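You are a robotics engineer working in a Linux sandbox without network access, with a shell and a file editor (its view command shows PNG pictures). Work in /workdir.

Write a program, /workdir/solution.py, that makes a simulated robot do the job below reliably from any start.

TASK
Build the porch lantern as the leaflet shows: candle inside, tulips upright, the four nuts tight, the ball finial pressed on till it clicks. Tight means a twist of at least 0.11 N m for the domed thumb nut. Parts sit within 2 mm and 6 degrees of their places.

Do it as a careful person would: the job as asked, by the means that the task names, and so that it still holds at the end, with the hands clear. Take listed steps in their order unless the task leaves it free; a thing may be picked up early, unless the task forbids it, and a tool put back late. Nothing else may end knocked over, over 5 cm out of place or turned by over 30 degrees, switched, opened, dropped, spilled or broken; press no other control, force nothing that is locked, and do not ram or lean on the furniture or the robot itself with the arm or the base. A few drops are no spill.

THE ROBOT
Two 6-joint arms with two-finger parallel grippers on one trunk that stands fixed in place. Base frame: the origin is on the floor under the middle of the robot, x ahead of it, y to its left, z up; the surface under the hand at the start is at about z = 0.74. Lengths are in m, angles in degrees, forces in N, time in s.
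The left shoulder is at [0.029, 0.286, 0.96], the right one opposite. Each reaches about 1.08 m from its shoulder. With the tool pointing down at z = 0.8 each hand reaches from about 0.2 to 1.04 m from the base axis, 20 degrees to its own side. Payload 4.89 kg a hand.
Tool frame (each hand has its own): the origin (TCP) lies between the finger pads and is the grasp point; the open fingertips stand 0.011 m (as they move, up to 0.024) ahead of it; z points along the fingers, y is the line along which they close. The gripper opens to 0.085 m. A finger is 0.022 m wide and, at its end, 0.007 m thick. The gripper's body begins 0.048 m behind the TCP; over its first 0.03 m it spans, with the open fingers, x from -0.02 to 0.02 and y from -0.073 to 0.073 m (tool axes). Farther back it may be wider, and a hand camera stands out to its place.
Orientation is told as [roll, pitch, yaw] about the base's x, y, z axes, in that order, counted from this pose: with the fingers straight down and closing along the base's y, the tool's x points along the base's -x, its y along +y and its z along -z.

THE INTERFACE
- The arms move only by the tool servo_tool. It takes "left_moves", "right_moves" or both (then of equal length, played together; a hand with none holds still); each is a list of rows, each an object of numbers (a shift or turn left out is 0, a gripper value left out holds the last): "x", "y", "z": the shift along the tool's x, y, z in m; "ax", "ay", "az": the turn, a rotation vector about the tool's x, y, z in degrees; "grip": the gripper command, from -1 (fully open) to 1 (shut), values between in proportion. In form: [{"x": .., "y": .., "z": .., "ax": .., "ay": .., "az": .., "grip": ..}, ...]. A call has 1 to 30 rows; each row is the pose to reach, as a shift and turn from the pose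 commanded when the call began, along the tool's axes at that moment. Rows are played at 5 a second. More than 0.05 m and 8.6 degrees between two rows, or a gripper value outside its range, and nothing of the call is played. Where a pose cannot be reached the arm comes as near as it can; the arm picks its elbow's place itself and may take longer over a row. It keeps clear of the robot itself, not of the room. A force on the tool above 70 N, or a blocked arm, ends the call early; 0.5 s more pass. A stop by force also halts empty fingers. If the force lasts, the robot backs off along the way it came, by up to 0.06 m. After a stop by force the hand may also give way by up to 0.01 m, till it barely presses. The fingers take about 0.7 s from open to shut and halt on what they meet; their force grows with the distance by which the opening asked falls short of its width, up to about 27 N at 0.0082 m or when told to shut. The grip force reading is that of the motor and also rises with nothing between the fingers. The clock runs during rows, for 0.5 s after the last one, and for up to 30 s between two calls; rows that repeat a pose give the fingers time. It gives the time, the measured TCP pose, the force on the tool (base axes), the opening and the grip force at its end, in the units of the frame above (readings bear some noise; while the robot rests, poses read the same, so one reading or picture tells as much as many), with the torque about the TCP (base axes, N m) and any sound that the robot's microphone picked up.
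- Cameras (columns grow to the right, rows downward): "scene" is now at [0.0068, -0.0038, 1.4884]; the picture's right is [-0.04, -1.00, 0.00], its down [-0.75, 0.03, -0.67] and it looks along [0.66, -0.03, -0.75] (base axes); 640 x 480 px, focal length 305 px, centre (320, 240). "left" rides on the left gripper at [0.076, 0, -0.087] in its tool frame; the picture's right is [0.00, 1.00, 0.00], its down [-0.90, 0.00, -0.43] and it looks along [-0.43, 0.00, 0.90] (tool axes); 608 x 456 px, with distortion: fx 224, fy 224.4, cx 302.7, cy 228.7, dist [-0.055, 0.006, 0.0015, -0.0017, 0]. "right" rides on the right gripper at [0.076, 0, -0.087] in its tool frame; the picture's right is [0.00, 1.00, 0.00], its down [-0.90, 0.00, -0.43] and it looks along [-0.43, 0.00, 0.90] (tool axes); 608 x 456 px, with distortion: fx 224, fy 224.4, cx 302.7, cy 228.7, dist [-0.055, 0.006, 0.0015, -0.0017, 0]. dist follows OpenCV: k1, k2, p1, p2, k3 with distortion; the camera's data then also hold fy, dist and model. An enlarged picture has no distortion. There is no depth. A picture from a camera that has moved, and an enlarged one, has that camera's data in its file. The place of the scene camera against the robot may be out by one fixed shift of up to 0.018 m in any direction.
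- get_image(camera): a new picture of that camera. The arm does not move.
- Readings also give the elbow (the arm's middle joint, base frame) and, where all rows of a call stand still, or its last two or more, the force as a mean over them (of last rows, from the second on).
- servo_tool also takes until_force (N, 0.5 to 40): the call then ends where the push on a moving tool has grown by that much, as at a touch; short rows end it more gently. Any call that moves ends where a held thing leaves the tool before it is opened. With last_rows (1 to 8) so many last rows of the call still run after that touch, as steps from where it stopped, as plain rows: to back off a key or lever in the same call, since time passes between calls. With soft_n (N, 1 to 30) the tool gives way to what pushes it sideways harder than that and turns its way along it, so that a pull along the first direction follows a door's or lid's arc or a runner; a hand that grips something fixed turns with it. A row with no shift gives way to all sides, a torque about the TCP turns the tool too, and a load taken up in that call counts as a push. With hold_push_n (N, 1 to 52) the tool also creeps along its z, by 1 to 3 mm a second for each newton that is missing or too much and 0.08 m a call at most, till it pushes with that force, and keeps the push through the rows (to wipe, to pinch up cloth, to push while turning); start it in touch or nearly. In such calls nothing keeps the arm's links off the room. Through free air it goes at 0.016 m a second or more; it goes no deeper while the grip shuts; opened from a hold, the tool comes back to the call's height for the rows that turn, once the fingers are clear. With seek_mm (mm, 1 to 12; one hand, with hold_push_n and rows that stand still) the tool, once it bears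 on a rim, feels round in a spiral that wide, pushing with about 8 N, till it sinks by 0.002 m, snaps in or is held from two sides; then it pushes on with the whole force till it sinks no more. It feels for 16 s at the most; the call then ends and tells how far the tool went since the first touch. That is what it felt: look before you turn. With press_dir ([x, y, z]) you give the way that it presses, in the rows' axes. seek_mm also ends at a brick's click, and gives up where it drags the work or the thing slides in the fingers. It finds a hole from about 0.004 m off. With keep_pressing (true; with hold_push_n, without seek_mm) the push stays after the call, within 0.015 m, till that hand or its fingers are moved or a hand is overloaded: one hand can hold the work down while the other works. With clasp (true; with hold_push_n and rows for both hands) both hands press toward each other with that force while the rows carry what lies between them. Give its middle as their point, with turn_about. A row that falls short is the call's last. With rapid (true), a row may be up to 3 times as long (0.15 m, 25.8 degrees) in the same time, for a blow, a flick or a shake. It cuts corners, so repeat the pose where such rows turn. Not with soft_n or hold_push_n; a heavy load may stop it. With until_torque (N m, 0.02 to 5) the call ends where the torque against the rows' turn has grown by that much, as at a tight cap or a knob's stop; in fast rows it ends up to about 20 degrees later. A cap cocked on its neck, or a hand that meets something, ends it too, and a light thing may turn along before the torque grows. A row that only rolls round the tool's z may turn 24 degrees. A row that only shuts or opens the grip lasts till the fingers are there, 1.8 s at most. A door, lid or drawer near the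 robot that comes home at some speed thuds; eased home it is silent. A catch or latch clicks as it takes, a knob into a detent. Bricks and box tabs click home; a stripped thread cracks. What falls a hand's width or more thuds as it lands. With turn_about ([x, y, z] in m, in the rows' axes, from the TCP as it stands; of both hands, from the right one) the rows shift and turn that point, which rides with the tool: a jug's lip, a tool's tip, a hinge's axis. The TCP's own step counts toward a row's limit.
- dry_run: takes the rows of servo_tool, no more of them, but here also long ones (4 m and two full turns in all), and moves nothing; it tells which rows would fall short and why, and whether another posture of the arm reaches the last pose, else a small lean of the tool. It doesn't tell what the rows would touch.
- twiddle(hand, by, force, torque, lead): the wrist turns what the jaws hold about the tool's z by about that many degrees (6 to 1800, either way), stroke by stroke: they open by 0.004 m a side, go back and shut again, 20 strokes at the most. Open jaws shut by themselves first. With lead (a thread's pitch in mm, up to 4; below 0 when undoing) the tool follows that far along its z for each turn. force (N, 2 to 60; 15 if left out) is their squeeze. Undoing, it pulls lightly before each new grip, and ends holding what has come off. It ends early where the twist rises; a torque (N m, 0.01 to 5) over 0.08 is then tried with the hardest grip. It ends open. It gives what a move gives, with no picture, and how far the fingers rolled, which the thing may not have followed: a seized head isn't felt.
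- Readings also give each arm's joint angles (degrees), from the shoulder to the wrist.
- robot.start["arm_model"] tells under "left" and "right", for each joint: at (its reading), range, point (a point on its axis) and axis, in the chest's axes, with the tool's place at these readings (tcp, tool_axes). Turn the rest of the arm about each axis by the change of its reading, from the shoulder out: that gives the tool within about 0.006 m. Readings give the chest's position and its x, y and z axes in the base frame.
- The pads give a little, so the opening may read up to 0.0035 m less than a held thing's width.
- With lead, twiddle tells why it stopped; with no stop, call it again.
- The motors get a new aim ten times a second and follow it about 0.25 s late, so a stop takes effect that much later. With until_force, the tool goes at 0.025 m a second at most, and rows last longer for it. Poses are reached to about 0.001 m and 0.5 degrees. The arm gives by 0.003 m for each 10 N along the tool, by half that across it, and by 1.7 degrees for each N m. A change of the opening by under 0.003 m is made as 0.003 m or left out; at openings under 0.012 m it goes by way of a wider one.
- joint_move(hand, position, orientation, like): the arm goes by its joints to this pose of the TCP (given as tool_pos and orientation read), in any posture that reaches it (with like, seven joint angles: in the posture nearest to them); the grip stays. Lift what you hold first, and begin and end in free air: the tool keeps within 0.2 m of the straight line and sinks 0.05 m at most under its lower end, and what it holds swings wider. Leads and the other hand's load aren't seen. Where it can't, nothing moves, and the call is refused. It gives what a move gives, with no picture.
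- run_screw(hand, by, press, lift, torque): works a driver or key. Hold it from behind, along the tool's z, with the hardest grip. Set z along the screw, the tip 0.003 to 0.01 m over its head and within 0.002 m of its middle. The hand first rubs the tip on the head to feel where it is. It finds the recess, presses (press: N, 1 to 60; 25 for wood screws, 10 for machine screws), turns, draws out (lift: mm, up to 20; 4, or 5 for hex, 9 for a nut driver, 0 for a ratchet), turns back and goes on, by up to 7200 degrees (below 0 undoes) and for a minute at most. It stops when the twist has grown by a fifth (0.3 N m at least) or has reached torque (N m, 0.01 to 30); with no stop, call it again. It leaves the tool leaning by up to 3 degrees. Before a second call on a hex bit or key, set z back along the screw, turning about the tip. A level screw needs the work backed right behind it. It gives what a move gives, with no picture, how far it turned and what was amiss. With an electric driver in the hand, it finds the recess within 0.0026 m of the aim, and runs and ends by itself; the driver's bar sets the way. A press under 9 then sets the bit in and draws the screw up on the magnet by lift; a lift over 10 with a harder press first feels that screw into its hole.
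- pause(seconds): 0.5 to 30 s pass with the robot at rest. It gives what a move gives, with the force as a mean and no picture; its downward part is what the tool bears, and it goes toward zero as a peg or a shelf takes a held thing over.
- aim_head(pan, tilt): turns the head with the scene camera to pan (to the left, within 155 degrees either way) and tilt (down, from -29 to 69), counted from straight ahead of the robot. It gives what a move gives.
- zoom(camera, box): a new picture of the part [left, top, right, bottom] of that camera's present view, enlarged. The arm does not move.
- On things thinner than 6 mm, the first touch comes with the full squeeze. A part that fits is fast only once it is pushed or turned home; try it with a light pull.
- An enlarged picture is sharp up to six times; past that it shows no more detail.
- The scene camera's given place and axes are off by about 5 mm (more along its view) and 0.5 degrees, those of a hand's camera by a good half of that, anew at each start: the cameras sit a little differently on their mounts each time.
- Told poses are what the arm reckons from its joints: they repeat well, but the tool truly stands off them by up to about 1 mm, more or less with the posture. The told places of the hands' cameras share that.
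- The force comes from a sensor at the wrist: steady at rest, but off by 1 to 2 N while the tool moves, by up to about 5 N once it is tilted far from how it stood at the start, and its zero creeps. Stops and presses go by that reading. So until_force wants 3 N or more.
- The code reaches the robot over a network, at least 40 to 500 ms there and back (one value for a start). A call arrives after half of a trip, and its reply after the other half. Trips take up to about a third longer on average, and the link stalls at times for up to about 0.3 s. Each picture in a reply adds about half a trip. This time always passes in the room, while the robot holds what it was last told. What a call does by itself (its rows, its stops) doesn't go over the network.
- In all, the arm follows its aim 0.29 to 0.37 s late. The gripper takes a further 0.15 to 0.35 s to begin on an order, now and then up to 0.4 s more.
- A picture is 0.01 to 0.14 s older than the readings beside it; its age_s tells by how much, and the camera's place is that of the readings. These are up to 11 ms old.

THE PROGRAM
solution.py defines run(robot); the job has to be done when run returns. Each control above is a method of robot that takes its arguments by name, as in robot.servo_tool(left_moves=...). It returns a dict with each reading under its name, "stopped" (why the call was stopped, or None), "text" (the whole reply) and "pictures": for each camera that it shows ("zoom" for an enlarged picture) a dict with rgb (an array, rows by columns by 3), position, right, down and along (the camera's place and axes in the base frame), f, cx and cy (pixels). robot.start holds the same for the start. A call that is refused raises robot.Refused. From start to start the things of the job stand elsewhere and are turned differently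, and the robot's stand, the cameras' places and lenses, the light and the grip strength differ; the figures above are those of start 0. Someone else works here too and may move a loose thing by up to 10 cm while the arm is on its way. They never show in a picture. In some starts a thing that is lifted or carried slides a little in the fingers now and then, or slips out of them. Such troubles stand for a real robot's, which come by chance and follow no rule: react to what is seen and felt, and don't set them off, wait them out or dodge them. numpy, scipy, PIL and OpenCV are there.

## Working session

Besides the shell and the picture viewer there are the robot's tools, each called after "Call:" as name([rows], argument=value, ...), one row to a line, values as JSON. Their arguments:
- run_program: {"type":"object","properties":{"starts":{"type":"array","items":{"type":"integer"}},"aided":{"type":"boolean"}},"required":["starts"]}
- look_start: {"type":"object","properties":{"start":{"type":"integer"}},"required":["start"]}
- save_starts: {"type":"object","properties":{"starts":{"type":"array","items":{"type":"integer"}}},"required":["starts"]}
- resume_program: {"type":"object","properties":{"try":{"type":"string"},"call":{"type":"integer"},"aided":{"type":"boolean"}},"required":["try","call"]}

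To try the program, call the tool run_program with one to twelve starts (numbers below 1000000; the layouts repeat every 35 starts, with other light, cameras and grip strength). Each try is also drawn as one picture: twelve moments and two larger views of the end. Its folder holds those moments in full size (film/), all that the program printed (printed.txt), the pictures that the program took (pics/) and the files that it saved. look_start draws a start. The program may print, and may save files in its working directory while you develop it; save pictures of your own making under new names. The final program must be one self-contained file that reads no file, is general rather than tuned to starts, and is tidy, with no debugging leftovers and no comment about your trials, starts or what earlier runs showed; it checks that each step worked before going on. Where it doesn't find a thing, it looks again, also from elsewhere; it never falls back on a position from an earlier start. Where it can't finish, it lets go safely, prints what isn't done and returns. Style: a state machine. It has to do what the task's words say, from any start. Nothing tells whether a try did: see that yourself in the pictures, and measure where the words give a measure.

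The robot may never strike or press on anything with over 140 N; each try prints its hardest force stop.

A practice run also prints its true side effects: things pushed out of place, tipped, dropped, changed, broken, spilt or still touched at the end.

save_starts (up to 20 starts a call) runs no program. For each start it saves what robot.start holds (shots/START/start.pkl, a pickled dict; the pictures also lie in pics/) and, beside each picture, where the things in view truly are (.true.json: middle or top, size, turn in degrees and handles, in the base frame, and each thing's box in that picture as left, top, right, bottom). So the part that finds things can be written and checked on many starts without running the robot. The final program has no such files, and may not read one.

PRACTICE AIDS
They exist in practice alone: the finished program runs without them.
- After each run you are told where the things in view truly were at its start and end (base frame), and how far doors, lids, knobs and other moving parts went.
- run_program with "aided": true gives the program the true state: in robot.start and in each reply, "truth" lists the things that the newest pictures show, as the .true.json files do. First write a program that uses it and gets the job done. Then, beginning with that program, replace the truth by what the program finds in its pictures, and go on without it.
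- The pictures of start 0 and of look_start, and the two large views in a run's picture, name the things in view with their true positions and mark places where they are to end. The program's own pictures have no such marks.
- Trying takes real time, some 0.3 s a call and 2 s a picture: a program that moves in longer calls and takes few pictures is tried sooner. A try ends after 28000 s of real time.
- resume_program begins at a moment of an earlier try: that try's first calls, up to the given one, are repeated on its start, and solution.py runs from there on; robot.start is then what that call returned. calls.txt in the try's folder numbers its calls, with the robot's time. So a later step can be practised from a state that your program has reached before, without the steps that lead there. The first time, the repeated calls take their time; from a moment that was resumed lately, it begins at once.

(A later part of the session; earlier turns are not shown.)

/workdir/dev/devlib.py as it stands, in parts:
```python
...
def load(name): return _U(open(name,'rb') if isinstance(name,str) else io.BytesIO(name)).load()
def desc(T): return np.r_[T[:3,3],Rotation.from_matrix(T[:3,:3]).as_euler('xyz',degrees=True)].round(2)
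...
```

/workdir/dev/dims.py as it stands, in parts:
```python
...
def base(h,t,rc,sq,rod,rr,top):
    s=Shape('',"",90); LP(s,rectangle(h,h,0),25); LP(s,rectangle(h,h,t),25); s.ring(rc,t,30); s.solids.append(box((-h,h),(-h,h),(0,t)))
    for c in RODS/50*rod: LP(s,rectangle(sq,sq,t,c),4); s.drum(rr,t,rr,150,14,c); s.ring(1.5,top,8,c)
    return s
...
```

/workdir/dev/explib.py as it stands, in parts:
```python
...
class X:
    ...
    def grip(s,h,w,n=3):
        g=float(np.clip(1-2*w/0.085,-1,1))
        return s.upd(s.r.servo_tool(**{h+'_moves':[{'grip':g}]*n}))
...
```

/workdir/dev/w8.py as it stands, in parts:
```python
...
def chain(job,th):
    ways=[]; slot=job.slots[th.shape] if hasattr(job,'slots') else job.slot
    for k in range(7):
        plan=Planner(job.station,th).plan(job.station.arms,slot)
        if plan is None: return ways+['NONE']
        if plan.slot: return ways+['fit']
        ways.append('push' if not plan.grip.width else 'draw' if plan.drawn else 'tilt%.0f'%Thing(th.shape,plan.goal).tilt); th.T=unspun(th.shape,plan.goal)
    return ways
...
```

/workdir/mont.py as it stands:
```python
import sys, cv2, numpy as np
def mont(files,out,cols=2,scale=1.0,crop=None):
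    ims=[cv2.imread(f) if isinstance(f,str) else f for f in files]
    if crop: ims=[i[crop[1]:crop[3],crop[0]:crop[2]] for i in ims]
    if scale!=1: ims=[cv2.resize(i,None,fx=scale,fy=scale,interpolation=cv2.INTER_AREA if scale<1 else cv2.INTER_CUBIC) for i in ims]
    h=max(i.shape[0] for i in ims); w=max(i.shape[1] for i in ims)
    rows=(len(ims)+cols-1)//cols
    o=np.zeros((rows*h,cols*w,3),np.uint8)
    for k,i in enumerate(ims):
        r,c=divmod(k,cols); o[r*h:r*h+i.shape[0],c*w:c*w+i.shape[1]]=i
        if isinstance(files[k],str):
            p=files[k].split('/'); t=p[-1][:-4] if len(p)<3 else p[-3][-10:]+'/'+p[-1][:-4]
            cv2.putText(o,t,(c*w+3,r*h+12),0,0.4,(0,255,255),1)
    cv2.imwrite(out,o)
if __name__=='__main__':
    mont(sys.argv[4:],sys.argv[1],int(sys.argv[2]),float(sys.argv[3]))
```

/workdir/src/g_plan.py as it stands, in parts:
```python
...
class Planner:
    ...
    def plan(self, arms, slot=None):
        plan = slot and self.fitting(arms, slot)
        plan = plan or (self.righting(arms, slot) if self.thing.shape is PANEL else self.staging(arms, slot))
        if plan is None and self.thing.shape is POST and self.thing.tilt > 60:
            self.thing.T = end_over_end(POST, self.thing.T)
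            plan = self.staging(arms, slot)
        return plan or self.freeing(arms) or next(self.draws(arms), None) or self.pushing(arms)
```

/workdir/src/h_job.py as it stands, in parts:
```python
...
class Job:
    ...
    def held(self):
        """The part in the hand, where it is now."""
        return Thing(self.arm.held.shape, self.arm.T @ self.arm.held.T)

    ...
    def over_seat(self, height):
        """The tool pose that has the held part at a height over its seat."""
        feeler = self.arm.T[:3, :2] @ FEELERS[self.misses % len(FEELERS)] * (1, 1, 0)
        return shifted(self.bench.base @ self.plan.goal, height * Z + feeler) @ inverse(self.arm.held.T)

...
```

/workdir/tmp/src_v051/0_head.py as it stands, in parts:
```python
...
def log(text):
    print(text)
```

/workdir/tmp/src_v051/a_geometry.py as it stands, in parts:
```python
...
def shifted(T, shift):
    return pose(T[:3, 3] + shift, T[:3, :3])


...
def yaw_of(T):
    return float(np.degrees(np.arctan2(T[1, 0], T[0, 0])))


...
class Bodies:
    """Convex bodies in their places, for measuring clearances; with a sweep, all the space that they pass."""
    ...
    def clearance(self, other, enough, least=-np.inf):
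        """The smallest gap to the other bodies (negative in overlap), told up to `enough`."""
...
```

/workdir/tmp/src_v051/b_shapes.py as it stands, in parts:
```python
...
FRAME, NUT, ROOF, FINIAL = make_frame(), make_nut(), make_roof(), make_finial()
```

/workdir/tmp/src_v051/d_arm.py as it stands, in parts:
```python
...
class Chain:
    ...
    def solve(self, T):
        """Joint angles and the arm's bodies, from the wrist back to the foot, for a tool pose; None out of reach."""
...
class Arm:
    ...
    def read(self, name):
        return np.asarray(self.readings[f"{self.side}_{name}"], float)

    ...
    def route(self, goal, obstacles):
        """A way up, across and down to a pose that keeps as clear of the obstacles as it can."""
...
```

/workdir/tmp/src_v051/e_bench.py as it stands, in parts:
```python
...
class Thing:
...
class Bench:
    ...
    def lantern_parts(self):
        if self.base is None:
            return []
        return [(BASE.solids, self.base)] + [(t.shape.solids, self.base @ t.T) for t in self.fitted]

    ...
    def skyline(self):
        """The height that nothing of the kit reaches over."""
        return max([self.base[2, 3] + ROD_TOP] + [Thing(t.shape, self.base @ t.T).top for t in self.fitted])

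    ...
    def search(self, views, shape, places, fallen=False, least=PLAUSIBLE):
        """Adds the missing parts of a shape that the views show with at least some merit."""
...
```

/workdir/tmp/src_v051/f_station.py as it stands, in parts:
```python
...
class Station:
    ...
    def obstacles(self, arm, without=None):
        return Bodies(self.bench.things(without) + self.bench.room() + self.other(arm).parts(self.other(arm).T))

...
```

```bash
cd /workdir && sed -n 296,312p runs/052_start234/calls.txt; ls runs/052_start234/pics | awk -F_ '$1>=305 && $1<=350' | grep png | tr '\n' ' '; python3 mont.py tmp/m52.png 4 0.6 $(ls runs/052_start234/pics/*.png | awk -F/ '{split($4,a,"_"); if (a[1]>=312 && a[1]<=345) print}' | head -12); sed -n '/    def travel/,$p' src/d_arm.py
```

```text
296 751.3 s servo_tool
297 755.2 s servo_tool
298 757.1 s servo_tool
299 758.8 s servo_tool
300 760.5 s servo_tool
301 760.9 s zoom
302 766.2 s servo_tool
303 767.5 s servo_tool
304 767.9 s zoom
305 768.4 s zoom
306 770.6 s servo_tool
307 770.9 s zoom
308 776.0 s servo_tool
309 776.3 s zoom
310 776.8 s zoom
311 779.1 s servo_tool
312 780.5 s servo_tool
313_zoom.png 315_zoom.png 317_zoom.png 323_zoom.png 325_zoom.png 326_zoom.png 333_zoom.png 336_zoom.png 339_zoom.png 346_zoom.png 349_zoom.png 350_zoom.png     def travel(self, goal, obstacles):
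        """Goes to a pose if there is a clear way to it, and tells whether it got there."""
        route = self.route(goal, obstacles)
        if route:
            self.follow(route)
            distance, angle = gap(self.T, goal)
            if (distance > 2 or angle > 1.5) and distance < 30 and angle < 15:
                self.go(goal)
            if gap(self.T, goal)[0] < 4:
                return True
        note("FELL SHORT", bool(route), desc(self.T), desc(goal))
        self.barred.append(goal)
        return False

    def leaning(self, point, axes, angle):
        """The axes tipped so that the wrist comes nearer to the shoulder, for a longer reach."""
        return turn(unit(cross(Z, self.chain.points[0] - point)), angle) @ axes

    def look(self, points):
        """An enlarged picture that takes in the given points."""
        picture = zoom_on(self, self.side, self.lens, self.T @ self.mount, points)
        blockers = [(fingers(round(self.opening)) + HAND[:1], self.T, 1.5)]
        tool = pose(self.T[:3, 3], told_pose(picture)[:3, :3] @ self.mount[:3, :3].T)
        view = View(picture, tool @ self.mount, self.correction, blockers, self.cast)
        view.tool = tool
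        return view


def lens_of(picture):
    return {"size": picture["rgb"].shape[1::-1], **{k: v for k, v in picture.items() if k != "rgb"}}


def zoom_on(arm, camera, lens, T, points):
    """An enlarged picture of points, by a camera at the pose T."""
    q = apply(inverse(T), np.reshape(points, (-1, 3)))
    xy = np.clip(q[:, :2] / np.maximum(q[:, 2:], 10), -1.6, 1.6)
    k1, k2 = lens.get("dist", (0, 0))[:2]
    r2 = np.sum(xy ** 2, axis=1, keepdims=True)
    pixels = lens["f"] * xy * (1 + k1 * r2 + k2 * r2 ** 2) + (lens["cx"], lens["cy"])
    size = np.array(lens["size"], float)
    low, high = np.clip(pixels.min(axis=0), 0, size), np.clip(pixels.max(axis=0), 0, size)
    half = size * np.clip(np.max((high - low) / size), 1 / 6, 1) / 2
    middle = np.clip((low + high) / 2, half, size - half)
    edges = [int(round(v)) for v in (*(middle - half), *(middle + half))]
    return arm.call("zoom", camera=camera, box=edges)["pictures"]["zoom"]
```

View /workdir/tmp/m52.png

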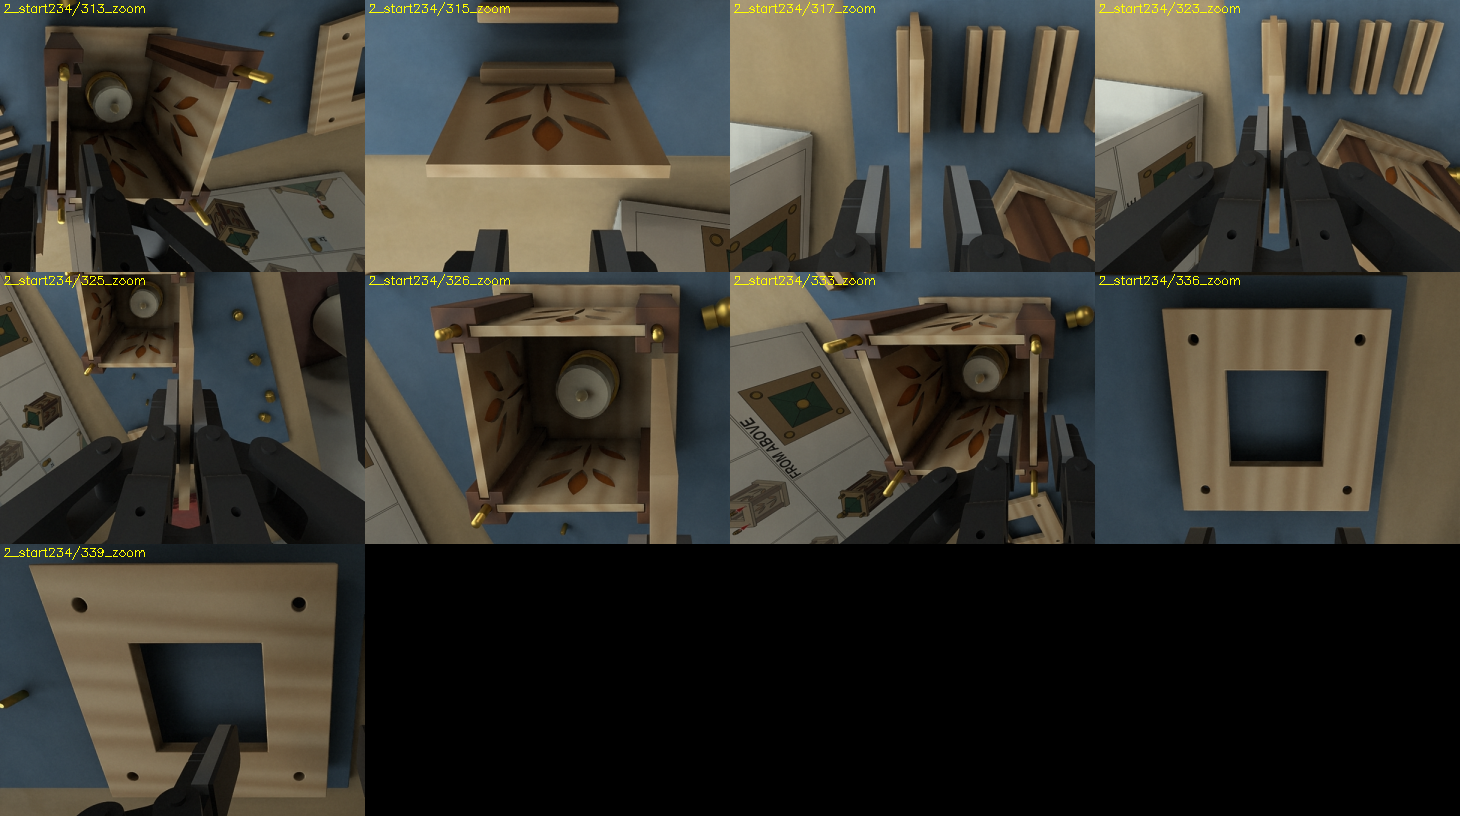

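```bash
cd /workdir && python3 mont.py tmp/m52.png 4 0.6 $(ls runs/052_start234/pics/*.png | awk -F/ '{split($4,a,"_"); if (a[1]>=346 && a[1]<=385) print}' | head -12); sed -n '/    def fits/,/    def travel/p' src/d_arm.py; sed -n '/    def verify/,/^    def [a-z_]*(/p;/    def fit_lantern/,/^    def [a-z_]*(/p;/    def place_base/,/^    def [a-z_]*(/p;/    def search_base/,/^    def [a-z_]*(/p' src/e_bench.py
```

```text
    def fits(self, poses, obstacles, margin, droop=0.0):
        """Whether the arm keeps a margin to the obstacles at all the tool poses, even if its load slides down."""
        for T in poses:
            links = self.links(T)
            if links is None:
                return False
            drops = {0, droop} if self.held else ()
            load = [(self.held.shape.solids, shifted(T @ self.held.T, -drop * Z)) for drop in drops]
            if Bodies(self.hand(T, self.opening) + load + links).clearance(obstacles, margin, margin) < margin:
                return False
        return True

    def perches(self, T, top, obstacles, margin, droop):
        """The poses straight over T, up to a height, at which the arm has room to swing away."""
        out, least = [], None
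        for rise in np.arange(0, top - T[2, 3], 15):
            P = shifted(T, rise * Z)
            solved = self.chain.solve(P)
            if solved is None or (out and self.links(P) is None):
                break
            room = Bodies(solved[1][:4]).clearance(obstacles, 4)
            least = room - 2 if least is None else least
            if room < least:
                break
            if self.fits([P], obstacles, margin, droop):
                out.append(P)
        return out

    def crossings(self, ups, overs, height):
        """Ways from one of the first poses to one of the others: direct ones near a height, then roundabout ones."""
        nearest = lambda poses, z: int(np.argmin([abs(T[2, 3] - z) for T in poses]))
        pairs = dict.fromkeys((nearest(ups, height + extra), nearest(overs, height + extra))
                              for extra in (0, 20, 50, 90, 140, 200, 260, -60, -130, -400))
        ends = [(ups[i], overs[j], self.chain.solve(ups[i])[0], self.chain.solve(overs[j])[0]) for i, j in pairs]
        for up, over, first, last in ends:
            yield [up] + self.chain.sweep(first, last)[:-1] + [over]
        for up, over, _, _ in ends:
            yield [up] + self.line(over, 25, up)
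        for detour, (up, over, first, last) in zip(DETOURS, itertools.cycle(ends)):
            via = (first + last) / 2 + detour
            if self.chain.allows(via):
                yield [up] + self.chain.sweep(first, via) + self.chain.sweep(via, last)[:-1] + [over]

    def foothold(self, obstacles):
        """The present pose or, if the arm stands at one of its limits there, a pose close by where it doesn't."""
        roll = float(self.read("joint angles")[-1]) * self.chain.roll_sense
        T = self.T @ level(0, 0, 0, np.clip(roll, -165, 165) - roll)
        inward, plumb = unit((self.chain.points[1] - T[:3, 3]) * (1, 1, 0)), swing(T[:3, 2], -Z) @ T[:3, :3]
        ways = (inward, Z, -inward, -Z, cross(Z, inward), cross(inward, Z))
        near = (blend(shifted(T, size * way), pose(T[:3, 3] + size * way, plumb), share * size / 100)
                for size, share, way in itertools.product((0, 3, 8, 16, 32), (0, 1), ways))
        return self.T if self.links(self.T) else next((P for P in near if self.fits([P], obstacles, 0.5)), T)

    def route(self, goal, obstacles):
        """A way up, across and down to a pose that keeps as clear of the obstacles as it can."""
        start, height = self.foothold(obstacles), max(self.T[2, 3], goal[2, 3])
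        for margin, droop in [(14, 14)] * bool(self.held) + [(14, 0), (6, 0), (2, 0)]:
            ups, overs = (self.perches(T, height + 260, obstacles, margin, droop) for T in (start, goal))
            for way in self.crossings(ups, overs, height) if ups and overs else ():
                rise = self.line(way[0], 35, start) + way[:1] if way[0][2, 3] > start[2, 3] + 1 else []
                fall = way[-1:] + self.line(goal, 25, way[-1]) if way[-1][2, 3] > goal[2, 3] + 1 else []
                marks = itertools.chain(way, (blend(a, b, 0.5) for a, b in zip(way, way[1:])))
                if self.fits(marks, obstacles, margin, droop) and self.fits(fall, obstacles, 0.5):
                    return self.line(start) + rise + way[1:] + fall + [goal] * 3
        return None

    def travel(self, goal, obstacles):
    def verify(self, views):
        """Finds the lantern anew, and gives up the places of loose parts that the views don't bear out."""
        for thing in list(self.loose):
            best = fit(views, thing.shape, thing.T, (3, 3, 0.5, 1, 1, 5), 4.0, self.screens(thing))
            note("verify", thing.shape.name, thing.middle, best.score, best.colour, best.count)
            if best.count >= 25 and best.merit < PLAUSIBLE:
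                log(f"the {thing.shape.name} is gone from its place")
                self.lose(thing)
            elif best.count >= 25 and gap(best.T, thing.T)[0] > 2:
                thing.T = best.T
        if any(view.inside(view.project(apply(self.base, (0, 0, PLATE)))[0], 60) for view in views):
            best = self.fit_lantern(views, 6.0)
            found = best.T if best.score > 0.5 else self.search_base(views, self.around(self.base[:3, 3], 130, 6), 6)
            if found is not None:
                self.place_base(found)

    def fit_lantern(self, views, reach, cover=()):
    def fit_lantern(self, views, reach, cover=()):
        screens = [(solids, T, 0.5) for solids, T in self.surroundings()] + list(cover)
        lantern = self.lantern()
        best = fit(views, lantern, self.base, (reach, reach, 0.1, 0.02, 0.02, reach), reach, screens)
        note("lantern", desc(inverse(self.base) @ best.T), best.score, best.colour, best.count)
        keep(views, [(lantern, best.T)], screens)
        return best

    def place_base(self, T, point=np.zeros(3)):
    def place_base(self, T, point=np.zeros(3)):
        """Takes over a fit of the lantern, made level without shifting the given point of it sideways."""
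        base = level(0, 0, self.mat[2, 3], yaw_of(self.base) + wrap(yaw_of(T) - yaw_of(self.base), 90))
        point = apply(base, point)
        self.base = shifted(base, (T[:3, 3] + swing(Z, T[:3, 2]) @ (point - base[:3, 3]) - point) * (1, 1, 0))

    def is_other_kind(self, views, shape, best):
    def search_base(self, views, places, step):
        shape = self.lantern()
        rough = scan(views, shape, stances(shape, False), places, step, 6)
        best = best_of(fit(views, shape, T, (8, 8, 6, 0.1, 0.1, 5), step + 2.0) for T in rough)
        return best.T if best.merit > PLAUSIBLE else None

    def find_leaflet(self, views):
```

View /workdir/tmp/m52.png

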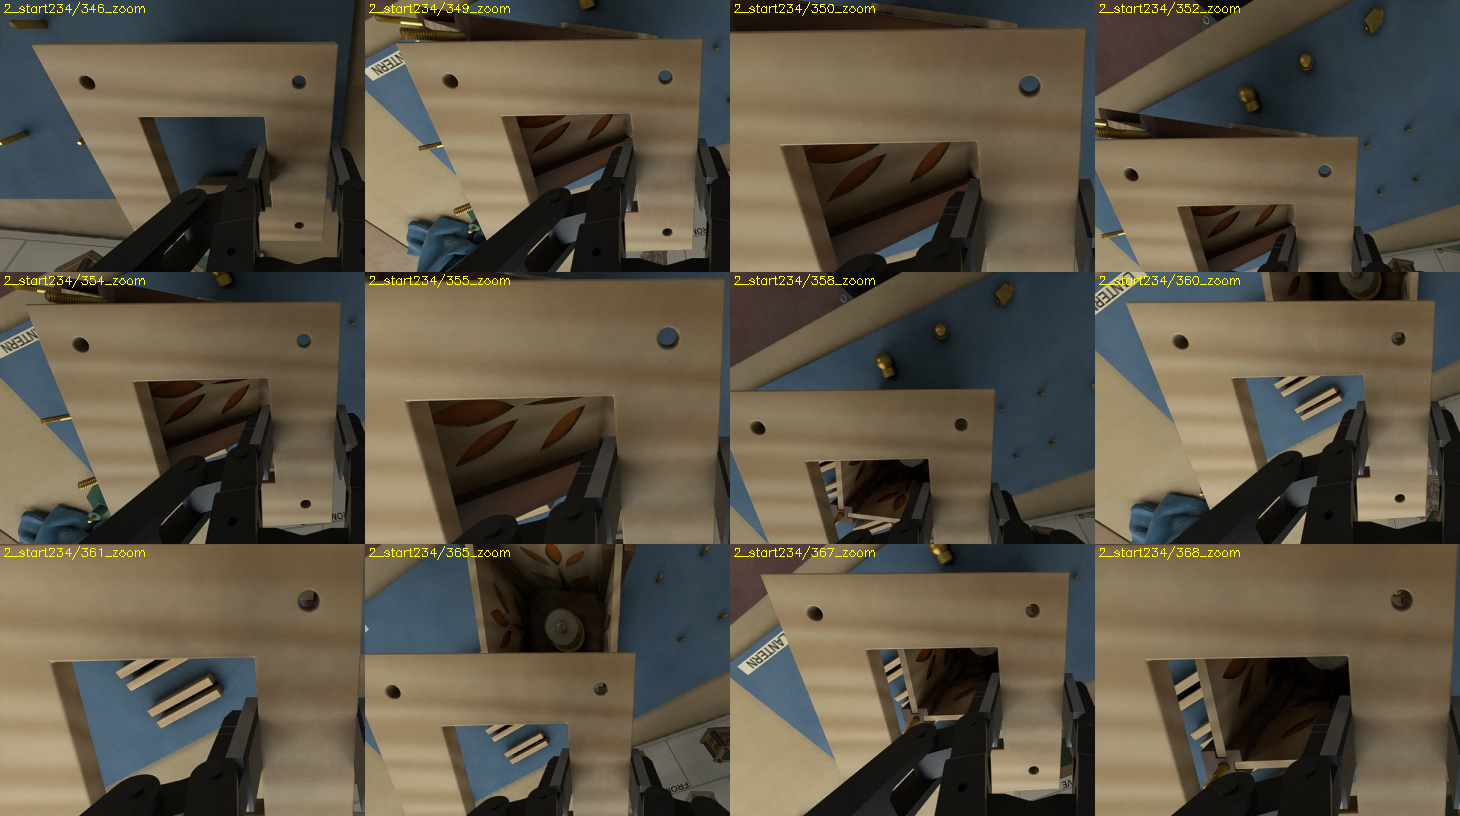

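```bash
cd /workdir && ls runs/052_start234/*.pkl | grep ck | sed -n '8,16p'; cat dev/y3.py | head -60; cat runs/052_start234/pics/346_zoom.json | tr -d ' \n' | cut -c1-400; echo; cat runs/052_start234/pics/349_zoom.json | tr -d ' \n' | cut -c1-400; echo; sed -n '/^class Chain/,/^class Arm/p' src/d_arm.py
```

```text
runs/052_start234/ck0110_insert.pkl
runs/052_start234/ck0114_choose.pkl
runs/052_start234/ck0127_align.pkl
runs/052_start234/ck0133_insert.pkl
runs/052_start234/ck0139_choose.pkl
runs/052_start234/ck0150_align.pkl
runs/052_start234/ck0156_insert.pkl
runs/052_start234/ck0162_choose.pkl
runs/052_start234/ck0173_align.pkl
"""dry run from the real surveys"""
exec(open("/workdir/dev/fake.py").read().split("if __name__")[0])
import warnings,re; warnings.simplefilter('ignore')
def surveys():
    out={}
    for d in sorted(glob.glob('/workdir/runs/0*_start*')):
        r=int(os.path.basename(d)[:3]); n=int(d.split('start')[-1])
        cs=sorted(glob.glob(d+'/ck*_choose.pkl'))
        if r>=28 and cs and int(os.path.basename(cs[0])[2:6])<75: out[n%35]=cs[0]
    return out
SV=surveys()
class Stress(Job): pass
def layout(n,job,rng):
    j=load(SV[n])[0]; b=job.bench; o=j.bench
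    b.mat,b.leaflet,b.base,b.fixtures,b.loose=o.mat,o.leaflet,o.base,o.fixtures,o.loose
    miss=[s.name for s in KIT if b.missing(s)]
    if miss: print('missing',miss)
_F=Fake.__init__
def _init(s,n): _F(s,n if os.path.exists(f'/workdir/shots/{n}') else 0); 
Fake.__init__=_init
def push(self):
    log('PUSHED'); self.plan.thing.T=self.plan.goal; self.arm.rise(50); return self.choose
Job.push=push
if sys.argv[1]=='list': print({k:v.split('/')[-2] for k,v in sorted(SV.items())})
else:
    if sys.argv[1]=='v': QUIET[0]=False; sys.argv.pop(1)
    for a in sys.argv[1:]: dry(int(a))
{"position":[0.4512,0.384,0.8958],"right":[0.0244,0.9997,0.0011],"down":[0.9019,-0.0225,0.4313],"along":[0.4312,-0.0096,-0.9022],"f":333.2,"cx":497.8,"cy":206.7,"age_s":0.037}

{"position":[0.3908,0.1135,1.0411],"right":[0.3723,0.9281,-0.0039],"down":[0.8356,-0.3334,0.4367],"along":[0.4039,-0.1659,-0.8996],"f":341.4,"cx":501.0,"cy":202.7,"age_s":0.045}

class Chain:
    """An arm's joints, and the way to reach a pose in the posture that it starts in."""

    def __init__(self, start, side):
        model, used = start["arm_model"][side], [0, 1, 3, 4, 5, 6]
        chest = pose(1000 * np.array(start["chest position"]), np.array(start["chest axes"]).T)
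        self.at, self.ranges = np.array(model["at"])[used], np.array(model["range"])[used]
        self.points = apply(chest, 1000 * np.array(model["point"])[used])
        self.axes = unit(np.array(model["axis"])[used] @ chest[:3, :3].T)
        self.tool = chest @ pose(1000 * np.array(model["tcp"]), np.array(model["tool_axes"]).T)
        self.length = (self.tool[:3, 3] - self.points[4]) @ self.tool[:3, 2]
        self.roll_sense = np.sign(self.axes[5] @ self.tool[:3, 2])

    def solve(self, T):
        """Joint angles and the arm's bodies, from the wrist back to the foot, for a tool pose; None out of reach."""
        (foot, shoulder, elbow, wrist, _, _), (up, n, _, _, bend, _) = self.points, self.axes
        home = self.tool[:3, 3] - self.length * self.tool[:3, 2]
        goal = T[:3, 3] - self.length * T[:3, 2]
        aside, radius = (home - foot) @ n, norm(cross(goal - foot, up))
        if radius < abs(aside) + 50:
            return None
        slant = np.degrees(np.arccos(aside / radius)) * np.sign(signed_angle(n, home - foot, up))
        pan = wrap(signed_angle(n, goal - foot, up) - slant)
        panned = turn(up, pan)
        goal, R = foot + panned.T @ (goal - foot), panned.T @ T[:3, :3]
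        new_bend = unit(cross(n, R[:, 2])) * np.sign(cross(n, self.tool[:3, 2]) @ bend)
        knuckle = goal - ((home - wrist) @ bend) * new_bend
        upper, fore, span = (v - (v @ n) * n for v in (elbow - shoulder, wrist - elbow, knuckle - shoulder))
        cosine = (span @ span - upper @ upper - fore @ fore) / (2 * norm(upper) * norm(fore))
        if abs(cosine) > 0.97:
            return None
        was = signed_angle(upper, fore, n)
        flex = np.degrees(np.arccos(cosine)) * np.sign(was) - was
        lift = signed_angle(upper + turn(n, flex) @ fore, span, n)
        pitch = signed_angle(bend, new_bend, n)
        carried = turn(n, pitch) @ self.tool[:3, :3]
        sway = signed_angle(carried[:, 2], R[:, 2], new_bend)
        roll = signed_angle(turn(new_bend, sway) @ carried[:, 0], R[:, 0], R[:, 2]) * self.roll_sense
        senses = [1, 1, np.sign(self.axes[2] @ n), np.sign(self.axes[3] @ n), 1, 1]
        angles = self.at + np.array([pan, lift, flex, pitch - lift - flex, sway, roll]) * senses
        angles[5] = wrap(angles[5])
        elbow = shoulder + turn(n, lift) @ upper + ((wrist - shoulder) @ n) * n
        wrist = knuckle + ((wrist - knuckle) @ n) * n
        inner = shoulder + turn(n, lift) @ upper
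        links = []
        for a, b, radius, beyond in ((knuckle, goal, 44, 62), (wrist, knuckle, 44, 62), (wrist, elbow, 48, 45),
                                     (elbow, inner, 64, 52), (shoulder, inner, 65, 0), (shoulder, foot, 77, 77)):
            place = pose(foot + panned @ (a - foot), panned @ swing(Z, b - a))
            links.append((tube(radius, -beyond, round(norm(b - a))), place))
        return angles, links + [(tube(85, -400, 80), pose(foot))]

    def tool_at(self, angles):
        T = self.tool
        for point, axis, angle in zip(self.points[::-1], self.axes[::-1], (angles - self.at)[::-1]):
            R = turn(axis, angle)
            T = pose(point - R @ point, R) @ T
        return T

    def sweep(self, first, last):
        """Tool poses, one row apart, as the joints go evenly from the first angles to the last."""
        shares = np.linspace(0, 1, 25)
        marks = [self.tool_at(first + share * (last - first)) for share in shares]
        rows = np.cumsum([1e-9] + [max(np.divide(gap(a, b), (40, 7))) + 1e-9 for a, b in zip(marks, marks[1:])])
        shares = np.interp(np.linspace(0, rows[-1], math.ceil(rows[-1]) + 1)[1:], rows, shares)
        return [self.tool_at(first + share * (last - first)) for share in shares]

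    def allows(self, angles, margin=8.0):
        return bool(np.all((angles > self.ranges[:, 0] + margin) & (angles < self.ranges[:, 1] - margin))
                    and 22 < angles[4] < 158)


class Arm:
```

```bash
cd /workdir && ls runs/052_start234/ | grep "ck0[23]" | tr '\n' ' '; cat > dev/q1.py <<'E'
exec(open("/workdir/dev/off.py").read())
job=load('/workdir/runs/052_start234/ck0303_align.pkl')[0]
arm=job.arm; b=job.bench; goal=arm.T.copy()
print('end',desc(arm.T),'force',arm.force,arm.read('torque'),'joints',arm.read('joint angles'), 'skyline',b.skyline())
print('wanted',desc(job.over_seat(b.skyline()-(b.base@job.slot.T)[2,3]+28)))
goal=job.over_seat(b.skyline()-(b.base@job.slot.T)[2,3]+28)
start=shifted(job.plan.thing.T@job.plan.grip.T,30*Z)
type(arm).T=property(lambda s:start if s is arm else s.home)
obs=job.station.obstacles(arm)
r=arm.route(goal,obs)
lan=Bodies([(s,T) for s,T in b.lantern_parts()])
for T in r:
    h=Thing(FRAME,T@arm.held.T)
    print(desc(T),'bottom %.0f'%h.bottom,'gap %.0f'%Bodies([(FRAME.solids,h.T)]).clearance(lan,200), np.round(arm.chain.solve(T)[0]))
E
python3 -u dev/q1.py
```

```text
ck0201_choose.pkl ck0215_align.pkl ck0222_insert.pkl ck0227_choose.pkl ck0238_align.pkl ck0242_insert.pkl ck0247_choose.pkl ck0258_align.pkl ck0265_insert.pkl ck0270_choose.pkl ck0281_align.pkl ck0284_insert.pkl ck0289_choose.pkl ck0303_align.pkl ck0305_recover.pkl ck0308_align.pkl ck0310_recover.pkl ck0311_recover.pkl ck0314_align.pkl ck0316_recover.pkl ck0317_recover.pkl ck0320_align.pkl ck0325_insert.pkl ck0330_choose.pkl ck0334_choose.pkl ck0347_align.pkl ck0354_insert.pkl ck0355_run_down.pkl ck0361_tighten.pkl ck0388_choose.pkl ck0397_recover.pkl ck0399_choose.pkl end [ 461.8   84.   953.6 -179.7    0.4  158.2] force [3.  0.4 3.8] [-0.57  0.01  0.35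] joints [ 25.    8.    0.  110.3 118.7  89.8   3.1] skyline 906.5876257233476
wanted [460.98  83.5  952.51 179.97   0.01 158.21]
[ 527.1   381.46  807.82 -179.95    0.06  178.68] bottom 790 gap 151 [-12.  16. 128. 144.  90. -13.]
[ 527.1   381.46  837.82 -179.95    0.06  178.68] bottom 820 gap 154 [-12.  12. 127. 139.  90. -13.]
[ 527.1   381.46  867.82 -179.95    0.06  178.68] bottom 850 gap 157 [-12.   9. 125. 134.  90. -13.]
[ 527.1   381.46  897.82 -179.95    0.06  178.68] bottom 880 gap 157 [-12.   6. 123. 128.  90. -13.]
[ 527.1   381.46  927.82 -179.95    0.06  178.68] bottom 910 gap 157 [-12.   3. 120. 123.  90. -13.]
[ 527.1   381.46  957.82 -179.95    0.06  178.68] bottom 940 gap 157 [-12.   0. 118. 118.  90. -13.]
[ 527.1   381.46  957.82 -179.95    0.06  178.68] bottom 940 gap 157 [-12.   0. 118. 118.  90. -13.]
[ 529.61  342.77  957.57 -179.96    0.05  175.98] bottom 940 gap 124 [ -7.   1. 117. 118.  90. -11.]
[ 528.88  303.98  957.19 -179.97    0.04  173.33] bottom 939 gap 92 [ -2.   2. 116. 118.  90.  -9.]
[ 524.99  265.38  956.69 -179.98    0.04  170.71] bottom 939 gap 61 [  3.   3. 115. 118.  90.  -7.]
[ 517.99  227.21  956.07 -179.99    0.03  168.14] bottom 938 gap 37 [  7.   4. 114. 118.  90.  -5.]
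[ 507.99  189.73  955.33 -180.      0.02  165.6 ] bottom 937 gap 32 [ 12.   5. 113. 118.  90.  -3.]
[495.07 153.15 954.49 179.99   0.02 163.1 ] bottom 937 gap 31 [ 16.   6. 112. 118.  90.  -1.]
[479.36 117.67 953.55 179.98   0.02 160.64] bottom 936 gap 30 [ 21.   7. 111. 118.  90.   1.]
[460.98  83.5  952.51 179.97   0.01 158.21] bottom 935 gap 29 [ 25.   8. 110. 118.  90.   3.]
[460.98  83.5  952.51 179.97   0.01 158.21] bottom 935 gap 29 [ 25.   8. 110. 118.  90.   3.]
[460.98  83.5  952.51 179.97   0.01 158.21] bottom 935 gap 29 [ 25.   8. 110. 118.  90.   3.]
[460.98  83.5  952.51 179.97   0.01 158.21] bottom 935 gap 29 [ 25.   8. 110. 118.  90.   3.]
```

```bash
cd /workdir && python3 - <<'E'
import glob,re,collections
n=collections.Counter(); sl=collections.defaultdict(list); lost=collections.Counter()
for f in sorted(glob.glob('runs/0[345]*_start*/log.txt')):
    if f[5:8] in('036','037','038') or 42<=int(f[5:8])<=50: continue
    st=None
    for l in open(f):
        m=re.match(r' \[\d+ t=\d+ k\d+\] (\w+) (\w+)',l)
        if m:
            st=m.groups()
            if st[0]=='lift': n[st[1]]+=1
        elif 'held SLID' in l:
            v=[float(x) for x in re.search(r'\[(.*?)\]',l).group(1).split()]
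            if max(map(abs,v))>3: sl[st[1]].append((f[5:17],st[0],[round(x) for x in v]))
        elif 'left the tool' in l: lost[st[1],st[0]]+=1
print(n); print(lost)
for k in ('frame','roof','post','panel','candle'):
    print(k,len(sl[k]))
    for s in sl[k][:(20 if k=='frame' else 9)]: print('  ',*s)
E
```

```text
Counter({'nut': 579, 'panel': 249, 'post': 238, 'finial': 122, 'holder': 96, 'roof': 61, 'candle': 58, 'frame': 58})
Counter({('nut', 'set_down'): 14, ('nut', 'lift'): 8, ('nut', 'carry'): 8, ('roof', 'carry'): 3, ('finial', 'lift'): 2, ('finial', 'set_down'): 2, ('panel', 'carry'): 1, ('panel', 'lift'): 1, ('panel', 'set_down'): 1})
frame 4
   032_start122 align [0, 0, 6, 0, 0, 0]
   035_start64/ align [2, 0, -2, 2, -9, -1]
   035_start64/ align [-1, 0, 4, -1, 0, 1]
   052_start234 align [1, 0, -2, 1, -5, -1]
roof 0
post 8
   032_start122 align [0, 0, 3, 0, 0, 0]
   032_start16/ align [-1, 0, 3, 0, 0, 0]
   035_start64/ lift [-1, 0, 30, 0, 0, 0]
   035_start66/ lift [0, 0, 6, 0, 0, 0]
   035_start66/ align [-1, 0, 3, 0, 0, 0]
   052_start221 lift [0, 0, 7, 0, 0, 0]
   052_start228 lift [-1, 1, 9, 0, 0, 0]
   052_start233 lift [0, 0, 9, 0, 0, 0]
panel 22
   032_start10/ lift [-1, 0, 3, 0, 0, 0]
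   032_start105 align [0, 0, 5, 0, 0, 0]
   032_start113 lift [0, 0, 24, 0, 0, 0]
   032_start122 lift [-1, 0, 31, 0, 0, 0]
   032_start122 align [0, 0, 3, 0, 0, 0]
   035_start29/ lift [-2, 0, 24, 0, 0, 0]
   035_start29/ align [0, 0, 6, 0, 0, 0]
   035_start29/ align [-1, 0, 3, 0, 0, 0]
   035_start40/ lift [-2, 0, 5, 0, 1, 0]
candle 2
   041_start158 align [0, 0, 5, 0, 0, 0]
   052_start228 align [-1, 0, 5, 0, 0, 0]
```

```bash
cd /workdir && n=$(grep -n "locate frame" runs/035_start64/log.txt | head -1 | cut -d: -f1); sed -n "$((n-5)),$((n+36))p" runs/035_start64/log.txt | grep -v "verify\|tulip" | cut -c1-140; python3 - <<'E'
import glob,re
# calls used by each frame carry
for f in sorted(glob.glob('runs/0[345]*_start*/log.txt')):
    L=open(f).read().splitlines()
    for i,l in enumerate(L):
        m=re.match(r' \[(\d+) t=(\d+) k\d+\] carry frame (\w+)',l)
        if m:
            k=re.match(r' \[(\d+) t=(\d+)',L[i+1])
            if k and int(k[1])-int(m[1])>1: print(f,m[3],int(k[1])-int(m[1]),L[i+2][:70],L[i+3][:60])
E
```

```text
 [302 t=686 k93] check panel right
  . lantern [ 0.24 -0.1   0.07 -0.02  0.01  0.05] 0.69 0.72 672
  . fitted panel [-0.01  0.    0.03  0.09  0.01 -0.31] 0.99 1.0 52 0.99 0.94
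# fitted a panel
 [303 t=686 k95] choose panel right
 [303 t=686 k95] locate frame left
  . measure frame [519.87 304.77 760.57   0.03  -0.01  90.03] 0.88 1.0 231
 [306 t=698 k96] approach frame left
  . plan fit [ 49.5   -0.    17.23 180.     0.    90.  ] [ 519.85  354.27  777.82  179.99   -0.03 -179.97] 14.97
  . measure frame [519.93 304.88 760.74   0.1   -0.    90.02] 0.88 0.99 429
 [309 t=706 k97] grasp frame left
  . free [ 0.05 -0.08 -0.32  0.1  -0.1  -0.08]
  . grasp 24.8 34.8 35 [-0.9  0.6 -0.4] [ 0.05 -0.08 -0.42  0.1  -0.1  -0.08]
 [313 t=715 k97] lift frame left
  . held  [ 0.79 -1.29  0.67 -0.06  0.5   0.41] 0.37 0.66 155 0.37 0.4
 [315 t=716 k98] carry frame left
 [316 t=722 k98] align frame left
  . held SLID [ 1.61  0.28 -2.21  1.98 -9.1  -1.03] 0.87 0.98 123 0.4 0.87
  . lantern [ 0.73  0.96  0.05 -0.    0.   -1.59] 0.12 0.27 482
# align: the lantern is not where it was
  . 
 [318 t=722 k101] recover frame left
 [318 t=722 k101] retry frame left
  . lantern [0.02 1.42 0.03 0.   0.   1.21] 0.8 0.88 244
 [320 t=724 k102] carry frame left
 [321 t=727 k102] align frame left
  . held  [-0.12 -0.06  0.51 -0.5   0.11  0.24] 0.87 0.97 120 0.87 0.89
  . lantern [-0.23 -0.17  0.02  0.   -0.    0.44] 0.7 0.43 222
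  . align 0.34 0.91 27.2
 [324 t=730 k105] insert frame left
  . lower False 8.04 [-0.7  1.  -1.1] [-0.16 -0.11  0.04]
  . lower True 3.28 [-0.3  0.8  0.3] [-0.11 -0.09  0.04]
  . lower True 3.28 [-0.4  1.2  0.5] [-0.13 -0.08  0.07]
  . lower True 2.94 [-1.1  0.7  0.3] [-0.16 -0.08  0.03]
 [328 t=738 k105] missed frame left
 [329 t=740 k105] align frame left
  . held SLID [-0.57 -0.14  3.67 -0.52  0.15  0.73] 0.9 0.97 129 0.42 0.9
runs/035_start37/log.txt left 2   . held  [-0.29 -0.27  0.04  0.02 -0.01 -0.15] 0.84 0.93 141 0.84 0.8   . lantern [ 0.44  0.23  0.18  0.01  0.   -0.02] 0.8 0.58 3
runs/035_start46/log.txt left 2   . held  [ 0.1  -0.79 -0.04  0.02 -0.07 -0.02] 0.8 0.88 150 0.8 0.81   . lantern [-0.26  0.26  0.09  0.   -0.    0.19] 0.8 0.84 4
runs/037_start59/log.txt left 2   . held  [ 0.03  0.08  0.19  0.08 -0.01  0.12] 0.86 0.98 137 0.86 0.8   . lantern [-0.07  0.55  0.04  0.   -0.    0.21] 0.83 0.76 
runs/037_start63/log.txt left 2   . held  [-0.28 -0.11  0.01 -0.1  -0.03  0.02] 0.83 0.95 132 0.83 0.8   . lantern [-0.42  0.1   0.1  -0.    0.    0.03] 0.81 0.67 
runs/037_start65/log.txt left 2   . held  [-0.13 -0.32 -0.14  0.12 -0.03  0.03] 0.85 0.93 141 0.85 0.8   . lantern [ 0.4  -0.12  0.17 -0.    0.01  0.46] 0.75 0.76 
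runs/041_start153/log.txt left 2   . held  [-0.19 -0.77  0.11  0.02 -0.03 -0.05] 0.81 0.91 133 0.81 0.8   . lantern [-0.76  1.21  0.17  0.01 -0.    0.07] 0.79 0.6 3
runs/041_start163/log.txt left 2   . held  [-0.04 -0.21 -0.27  0.1   0.06  0.08] 0.82 0.93 134 0.82 0.8   . lantern [-0.58  0.56  0.09 -0.    0.    0.07] 0.81 0.7 3
runs/041_start166/log.txt left 2   . held  [-0.31 -0.26  0.07  0.12  0.07 -0.03] 0.86 0.89 144 0.86 0.8   . lantern [-0.24  0.38  0.04  0.   -0.    0.3 ] 0.79 0.72 
runs/052_start234/log.txt left 2   . held SLID [ 0.85  0.16 -1.55  1.25 -4.68 -0.56] 0.85 0.97 132 0.51   . lantern [ 1.32 -2.71 -0.01  0.   -0.   -1.98] 0.17 0.5 3
```

```bash
cd /workdir && python3 - <<'E'
import glob,json
for d in ('runs/035_start64',):
    for f in sorted(glob.glob(d+'/pics/3[56]*.json')):
        j=json.load(open(f)); print(f[-13:],j['position'])
E
ls runs/052_start234/film runs/035_start64/film | tr '\n' ' '; ls runs/035_start64/ck03[012]*
```

```text
350_zoom.json [0.4433, 0.3545, 0.9158]
356_zoom.json [0.4447, 0.3541, 0.8966]
358_zoom.json [0.3159, 0.0676, 1.0403]
359_zoom.json [0.3159, 0.0676, 1.0403]
361_zoom.json [0.3154, 0.0684, 1.0494]
363_zoom.json [0.3293, 0.0635, 1.0489]
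364_zoom.json [0.3293, 0.0635, 1.0489]
runs/035_start64/film: 00_0s.png 01_53s.png 02_141s.png 03_206s.png 04_302s.png 05_423s.png 06_657s.png 07_968s.png 08_1241s.png 09_1456s.png 10_1870s.png 11_2162s.png  runs/052_start234/film: 00_0s.png 01_53s.png 02_94s.png 03_201s.png 04_292s.png 05_463s.png 06_641s.png 07_1002s.png 08_1187s.png 09_1579s.png 10_1906s.png 11_2236s.png runs/035_start64/ck0303_choose.pkl
runs/035_start64/ck0316_align.pkl
runs/035_start64/ck0318_recover.pkl
runs/035_start64/ck0321_align.pkl
runs/035_start64/ck0324_insert.pkl
runs/035_start64/ck0329_align.pkl
```

View /workdir/runs/052_start234/pics/349_zoom.png

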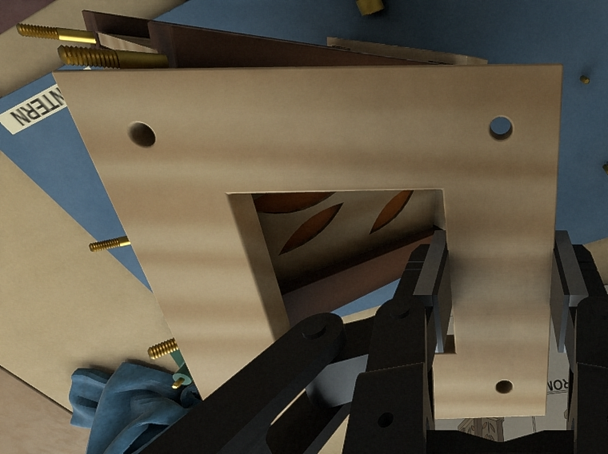

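```bash
cd /workdir && python3 mont.py tmp/m52.png 3 0.7 runs/035_start64/pics/{356,358,361}_zoom.png; cat > dev/q2.py <<'E'
exec(open("/workdir/dev/off.py").read())
import glob,re
for f in sorted(glob.glob('/workdir/runs/0[345]*_start*/log.txt')):
    L=open(f).read().splitlines()
    for i,l in enumerate(L):
        m=re.match(r' \[(\d+) t=(\d+) k\d+\] align frame (\w+)',l)
        if m:
            try: job=load(f.replace('log.txt','ck%04d_align.pkl'%int(m[1])))[0]
            except Exception as e: break
            arm=job.arm; st=job.plan.thing.T@job.plan.grip.T
            print(f[14:26],'from %4.0f %4.0f yaw %4.0f'%(*st[:2,3],yaw_of(st)),'to %4.0f %4.0f %4.0f yaw %4.0f'%(*arm.T[:3,3],yaw_of(arm.T)),'roll',arm.read('joint angles')[-1],'F',arm.force,arm.read('torque'))
            break
E
timeout 250 python3 -u dev/q2.py | tail -42
```

```text
032_start122 from  668  316 yaw -180 to  635   21  952 yaw -179 roll 24.3 F [ 0.7 -0.5 -0.9] [0.11 0.11 0.01]
032_start124 from  470  404 yaw  180 to  409  114  953 yaw  180 roll 24.2 F [-0.1  2.1  0.9] [-0.26 -0.03  0.  ]
032_start16/ from  451  419 yaw -178 to  478  116  952 yaw  148 roll -10.8 F [-0.6  0.8 -0.8] [-0.07 -0.09  0.01]
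035_start25/ from  519  455 yaw  180 to  467  142  952 yaw -170 roll 28.9 F [ 0.5  0.5 -0.6] [-0.04  0.1  -0.01]
035_start29/ from  520  355 yaw -180 to  389   54  949 yaw  170 roll 21.8 F [-0.2 -0.4 -1.1] [ 0.09 -0.05  0.03]
035_start31/ from  764  317 yaw -179 to  734   46  952 yaw  176 roll 15.2 F [ 0.7  1.3 -1.1] [-0.17  0.1   0.01]
035_start37/ from  521  302 yaw  180 to  406   -6  952 yaw  161 roll 18.0 F [-0.3  0.  -0.5] [ 0.02 -0.05  0.  ]
035_start39/ from  562  321 yaw -180 to  562    5  952 yaw  170 roll 17.4 F [ 0.2 -0.6  0.1] [ 0.13  0.02 -0.01]
035_start40/ from  776  393 yaw  179 to  764   94  951 yaw -166 roll 28.8 F [ 0.5  0.5 -0.3] [-0.02  0.07 -0.04]
035_start46/ from  767  384 yaw  179 to  699   74  953 yaw -162 roll 36.1 F [-0.9  1.6 -0.6] [-0.19 -0.11  0.03]
035_start60/ from  520  455 yaw -180 to  466  144  953 yaw -170 roll 28.7 F [ 0.4 -0.1 -0.8] [0.07 0.09 0.02]
035_start64/ from  520  354 yaw -180 to  391   54  953 yaw  170 roll 22.2 F [2.  1.4 1.3] [-0.36 -0.05  0.24]
035_start66/ from  764  318 yaw -179 to  736   46  952 yaw  177 roll 16.0 F [-0.6  0.  -0.3] [ 0.05 -0.08  0.02]
039_start101 from  764  317 yaw -179 to  739   42  950 yaw  175 roll 14.6 F [0.5 0.2 0.1] [0.   0.07 0.  ]
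039_start119 from  559  337 yaw -179 to  435   30  952 yaw  170 roll 21.6 F [-0.2 -0.6 -1.5] [ 0.09 -0.07 -0.02]
039_start126 from  621  296 yaw  179 to  634  -14  951 yaw  178 roll 24.7 F [-0.1  0.6 -1. ] [-0.03  0.01  0.02]
039_start142 from  520  302 yaw  180 to  406   -7  952 yaw  161 roll 18.0 F [ 0.2 -0.4  0.5] [0.07 0.03 0.01]
039_start82/ from  615  426 yaw -180 to  474  137  951 yaw  177 roll 16.0 F [ 0.6 -0.1 -0.6] [ 0.06  0.09 -0.01]
039_start85/ from  571  454 yaw  180 to  502  132  950 yaw -172 roll 27.2 F [ 0.5  0.4 -1.2] [ 0.    0.09 -0.01]
039_start87/ from  668  315 yaw -180 to  634   20  952 yaw  180 roll 23.7 F [-0.2 -0.3 -1.8] [0.07 0.   0.01]
039_start90/ from  714  352 yaw  180 to  677   56  952 yaw  180 roll 19.5 F [-0.2 -0.1 -0.9] [ 0.04 -0.03  0.  ]
039_start95/ from  520  454 yaw -180 to  466  142  951 yaw -170 roll 28.8 F [ 0.3 -0.3  0.2] [0.08 0.03 0.  ]
039_start99/ from  519  355 yaw -180 to  391   55  950 yaw  170 roll 22.7 F [ 0.4 -0.2 -0.5] [0.04 0.07 0.  ]
041_start150 from  474  292 yaw  179 to  424   12  951 yaw  166 roll 20.4 F [-0.1 -0.1 -0.5] [ 0.07 -0.01 -0.01]
041_start151 from  767  383 yaw  179 to  699   75  954 yaw -161 roll 36.4 F [-0.5  0.5 -0.3] [-0.05 -0.11  0.01]
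041_start153 from  474  293 yaw  179 to  442   -7  952 yaw  156 roll 10.4 F [ 0.2 -0.1  0. ] [0.03 0.02 0.  ]
041_start158 from  619  454 yaw -180 to  604  169  951 yaw -169 roll 22.6 F [-0.3  0.3 -0.7] [-0.01 -0.01  0.  ]
041_start159 from  470  405 yaw -180 to  410  115  952 yaw  180 roll 24.2 F [-0.2  0.6 -0.7] [-0.06 -0.04 -0.03]
041_start162 from  670  304 yaw -180 to  553    1  952 yaw  180 roll 28.0 F [ 0.1 -0.3 -0.2] [0.08 0.04 0.02]
041_start163 from  470  404 yaw  180 to  353  101  952 yaw -170 roll 39.7 F [-0.6  0.3  0.4] [-0.01 -0.07  0.01]
041_start164 from  527  381 yaw  179 to  459   84  951 yaw  158 roll 3.3 F [-0.2 -0.3  0.1] [ 0.07 -0.07 -0.01]
041_start166 from  470  405 yaw  180 to  319  102  951 yaw  170 roll 21.7 F [ 1.3 -0.1  0.9] [ 0.04  0.2  -0.01]
052_start212 from  520  302 yaw  180 to  404   -6  953 yaw  160 roll 17.5 F [ 0.6  0.9 -0.3] [-0.06  0.09 -0.02]
052_start220 from  474  291 yaw  179 to  425   12  951 yaw  166 roll 19.6 F [-0.1  0.5 -0.3] [-0.01 -0.01 -0.02]
052_start221 from  766  384 yaw  179 to  698   74  953 yaw -162 roll 35.7 F [ 0.2  0.7 -0.1] [-0.07  0.02  0.03]
052_start223 from  474  294 yaw  179 to  439   -6  952 yaw  156 roll 10.2 F [ 1.4  1.1 -0.8] [-0.13  0.2  -0.02]
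052_start228 from  619  455 yaw -180 to  604  169  951 yaw -168 roll 23.5 F [ 0.2  0.4 -0.8] [-0.03  0.06 -0.01]
052_start229 from  469  405 yaw -180 to  410  115  952 yaw  179 roll 23.8 F [-0.1 -0.4 -0.6] [ 0.1  -0.02  0.02]
052_start232 from  670  305 yaw -180 to  554   -1  952 yaw  180 roll 28.4 F [-0.8  0.4 -0.6] [-0.04 -0.09  0.02]
052_start233 from  470  405 yaw -180 to  353  101  952 yaw -170 roll 39.1 F [-1.   1.2 -1.1] [-0.12 -0.14  0.01]
052_start234 from  527  381 yaw  179 to  462   84  954 yaw  158 roll 3.1 F [3.  0.4 3.8] [-0.57  0.01  0.35]
052_start236 from  470  404 yaw -180 to  316  103  953 yaw  170 roll 22.1 F [ 0.4  0.4 -0.1] [-0.06  0.07  0.  ]
```

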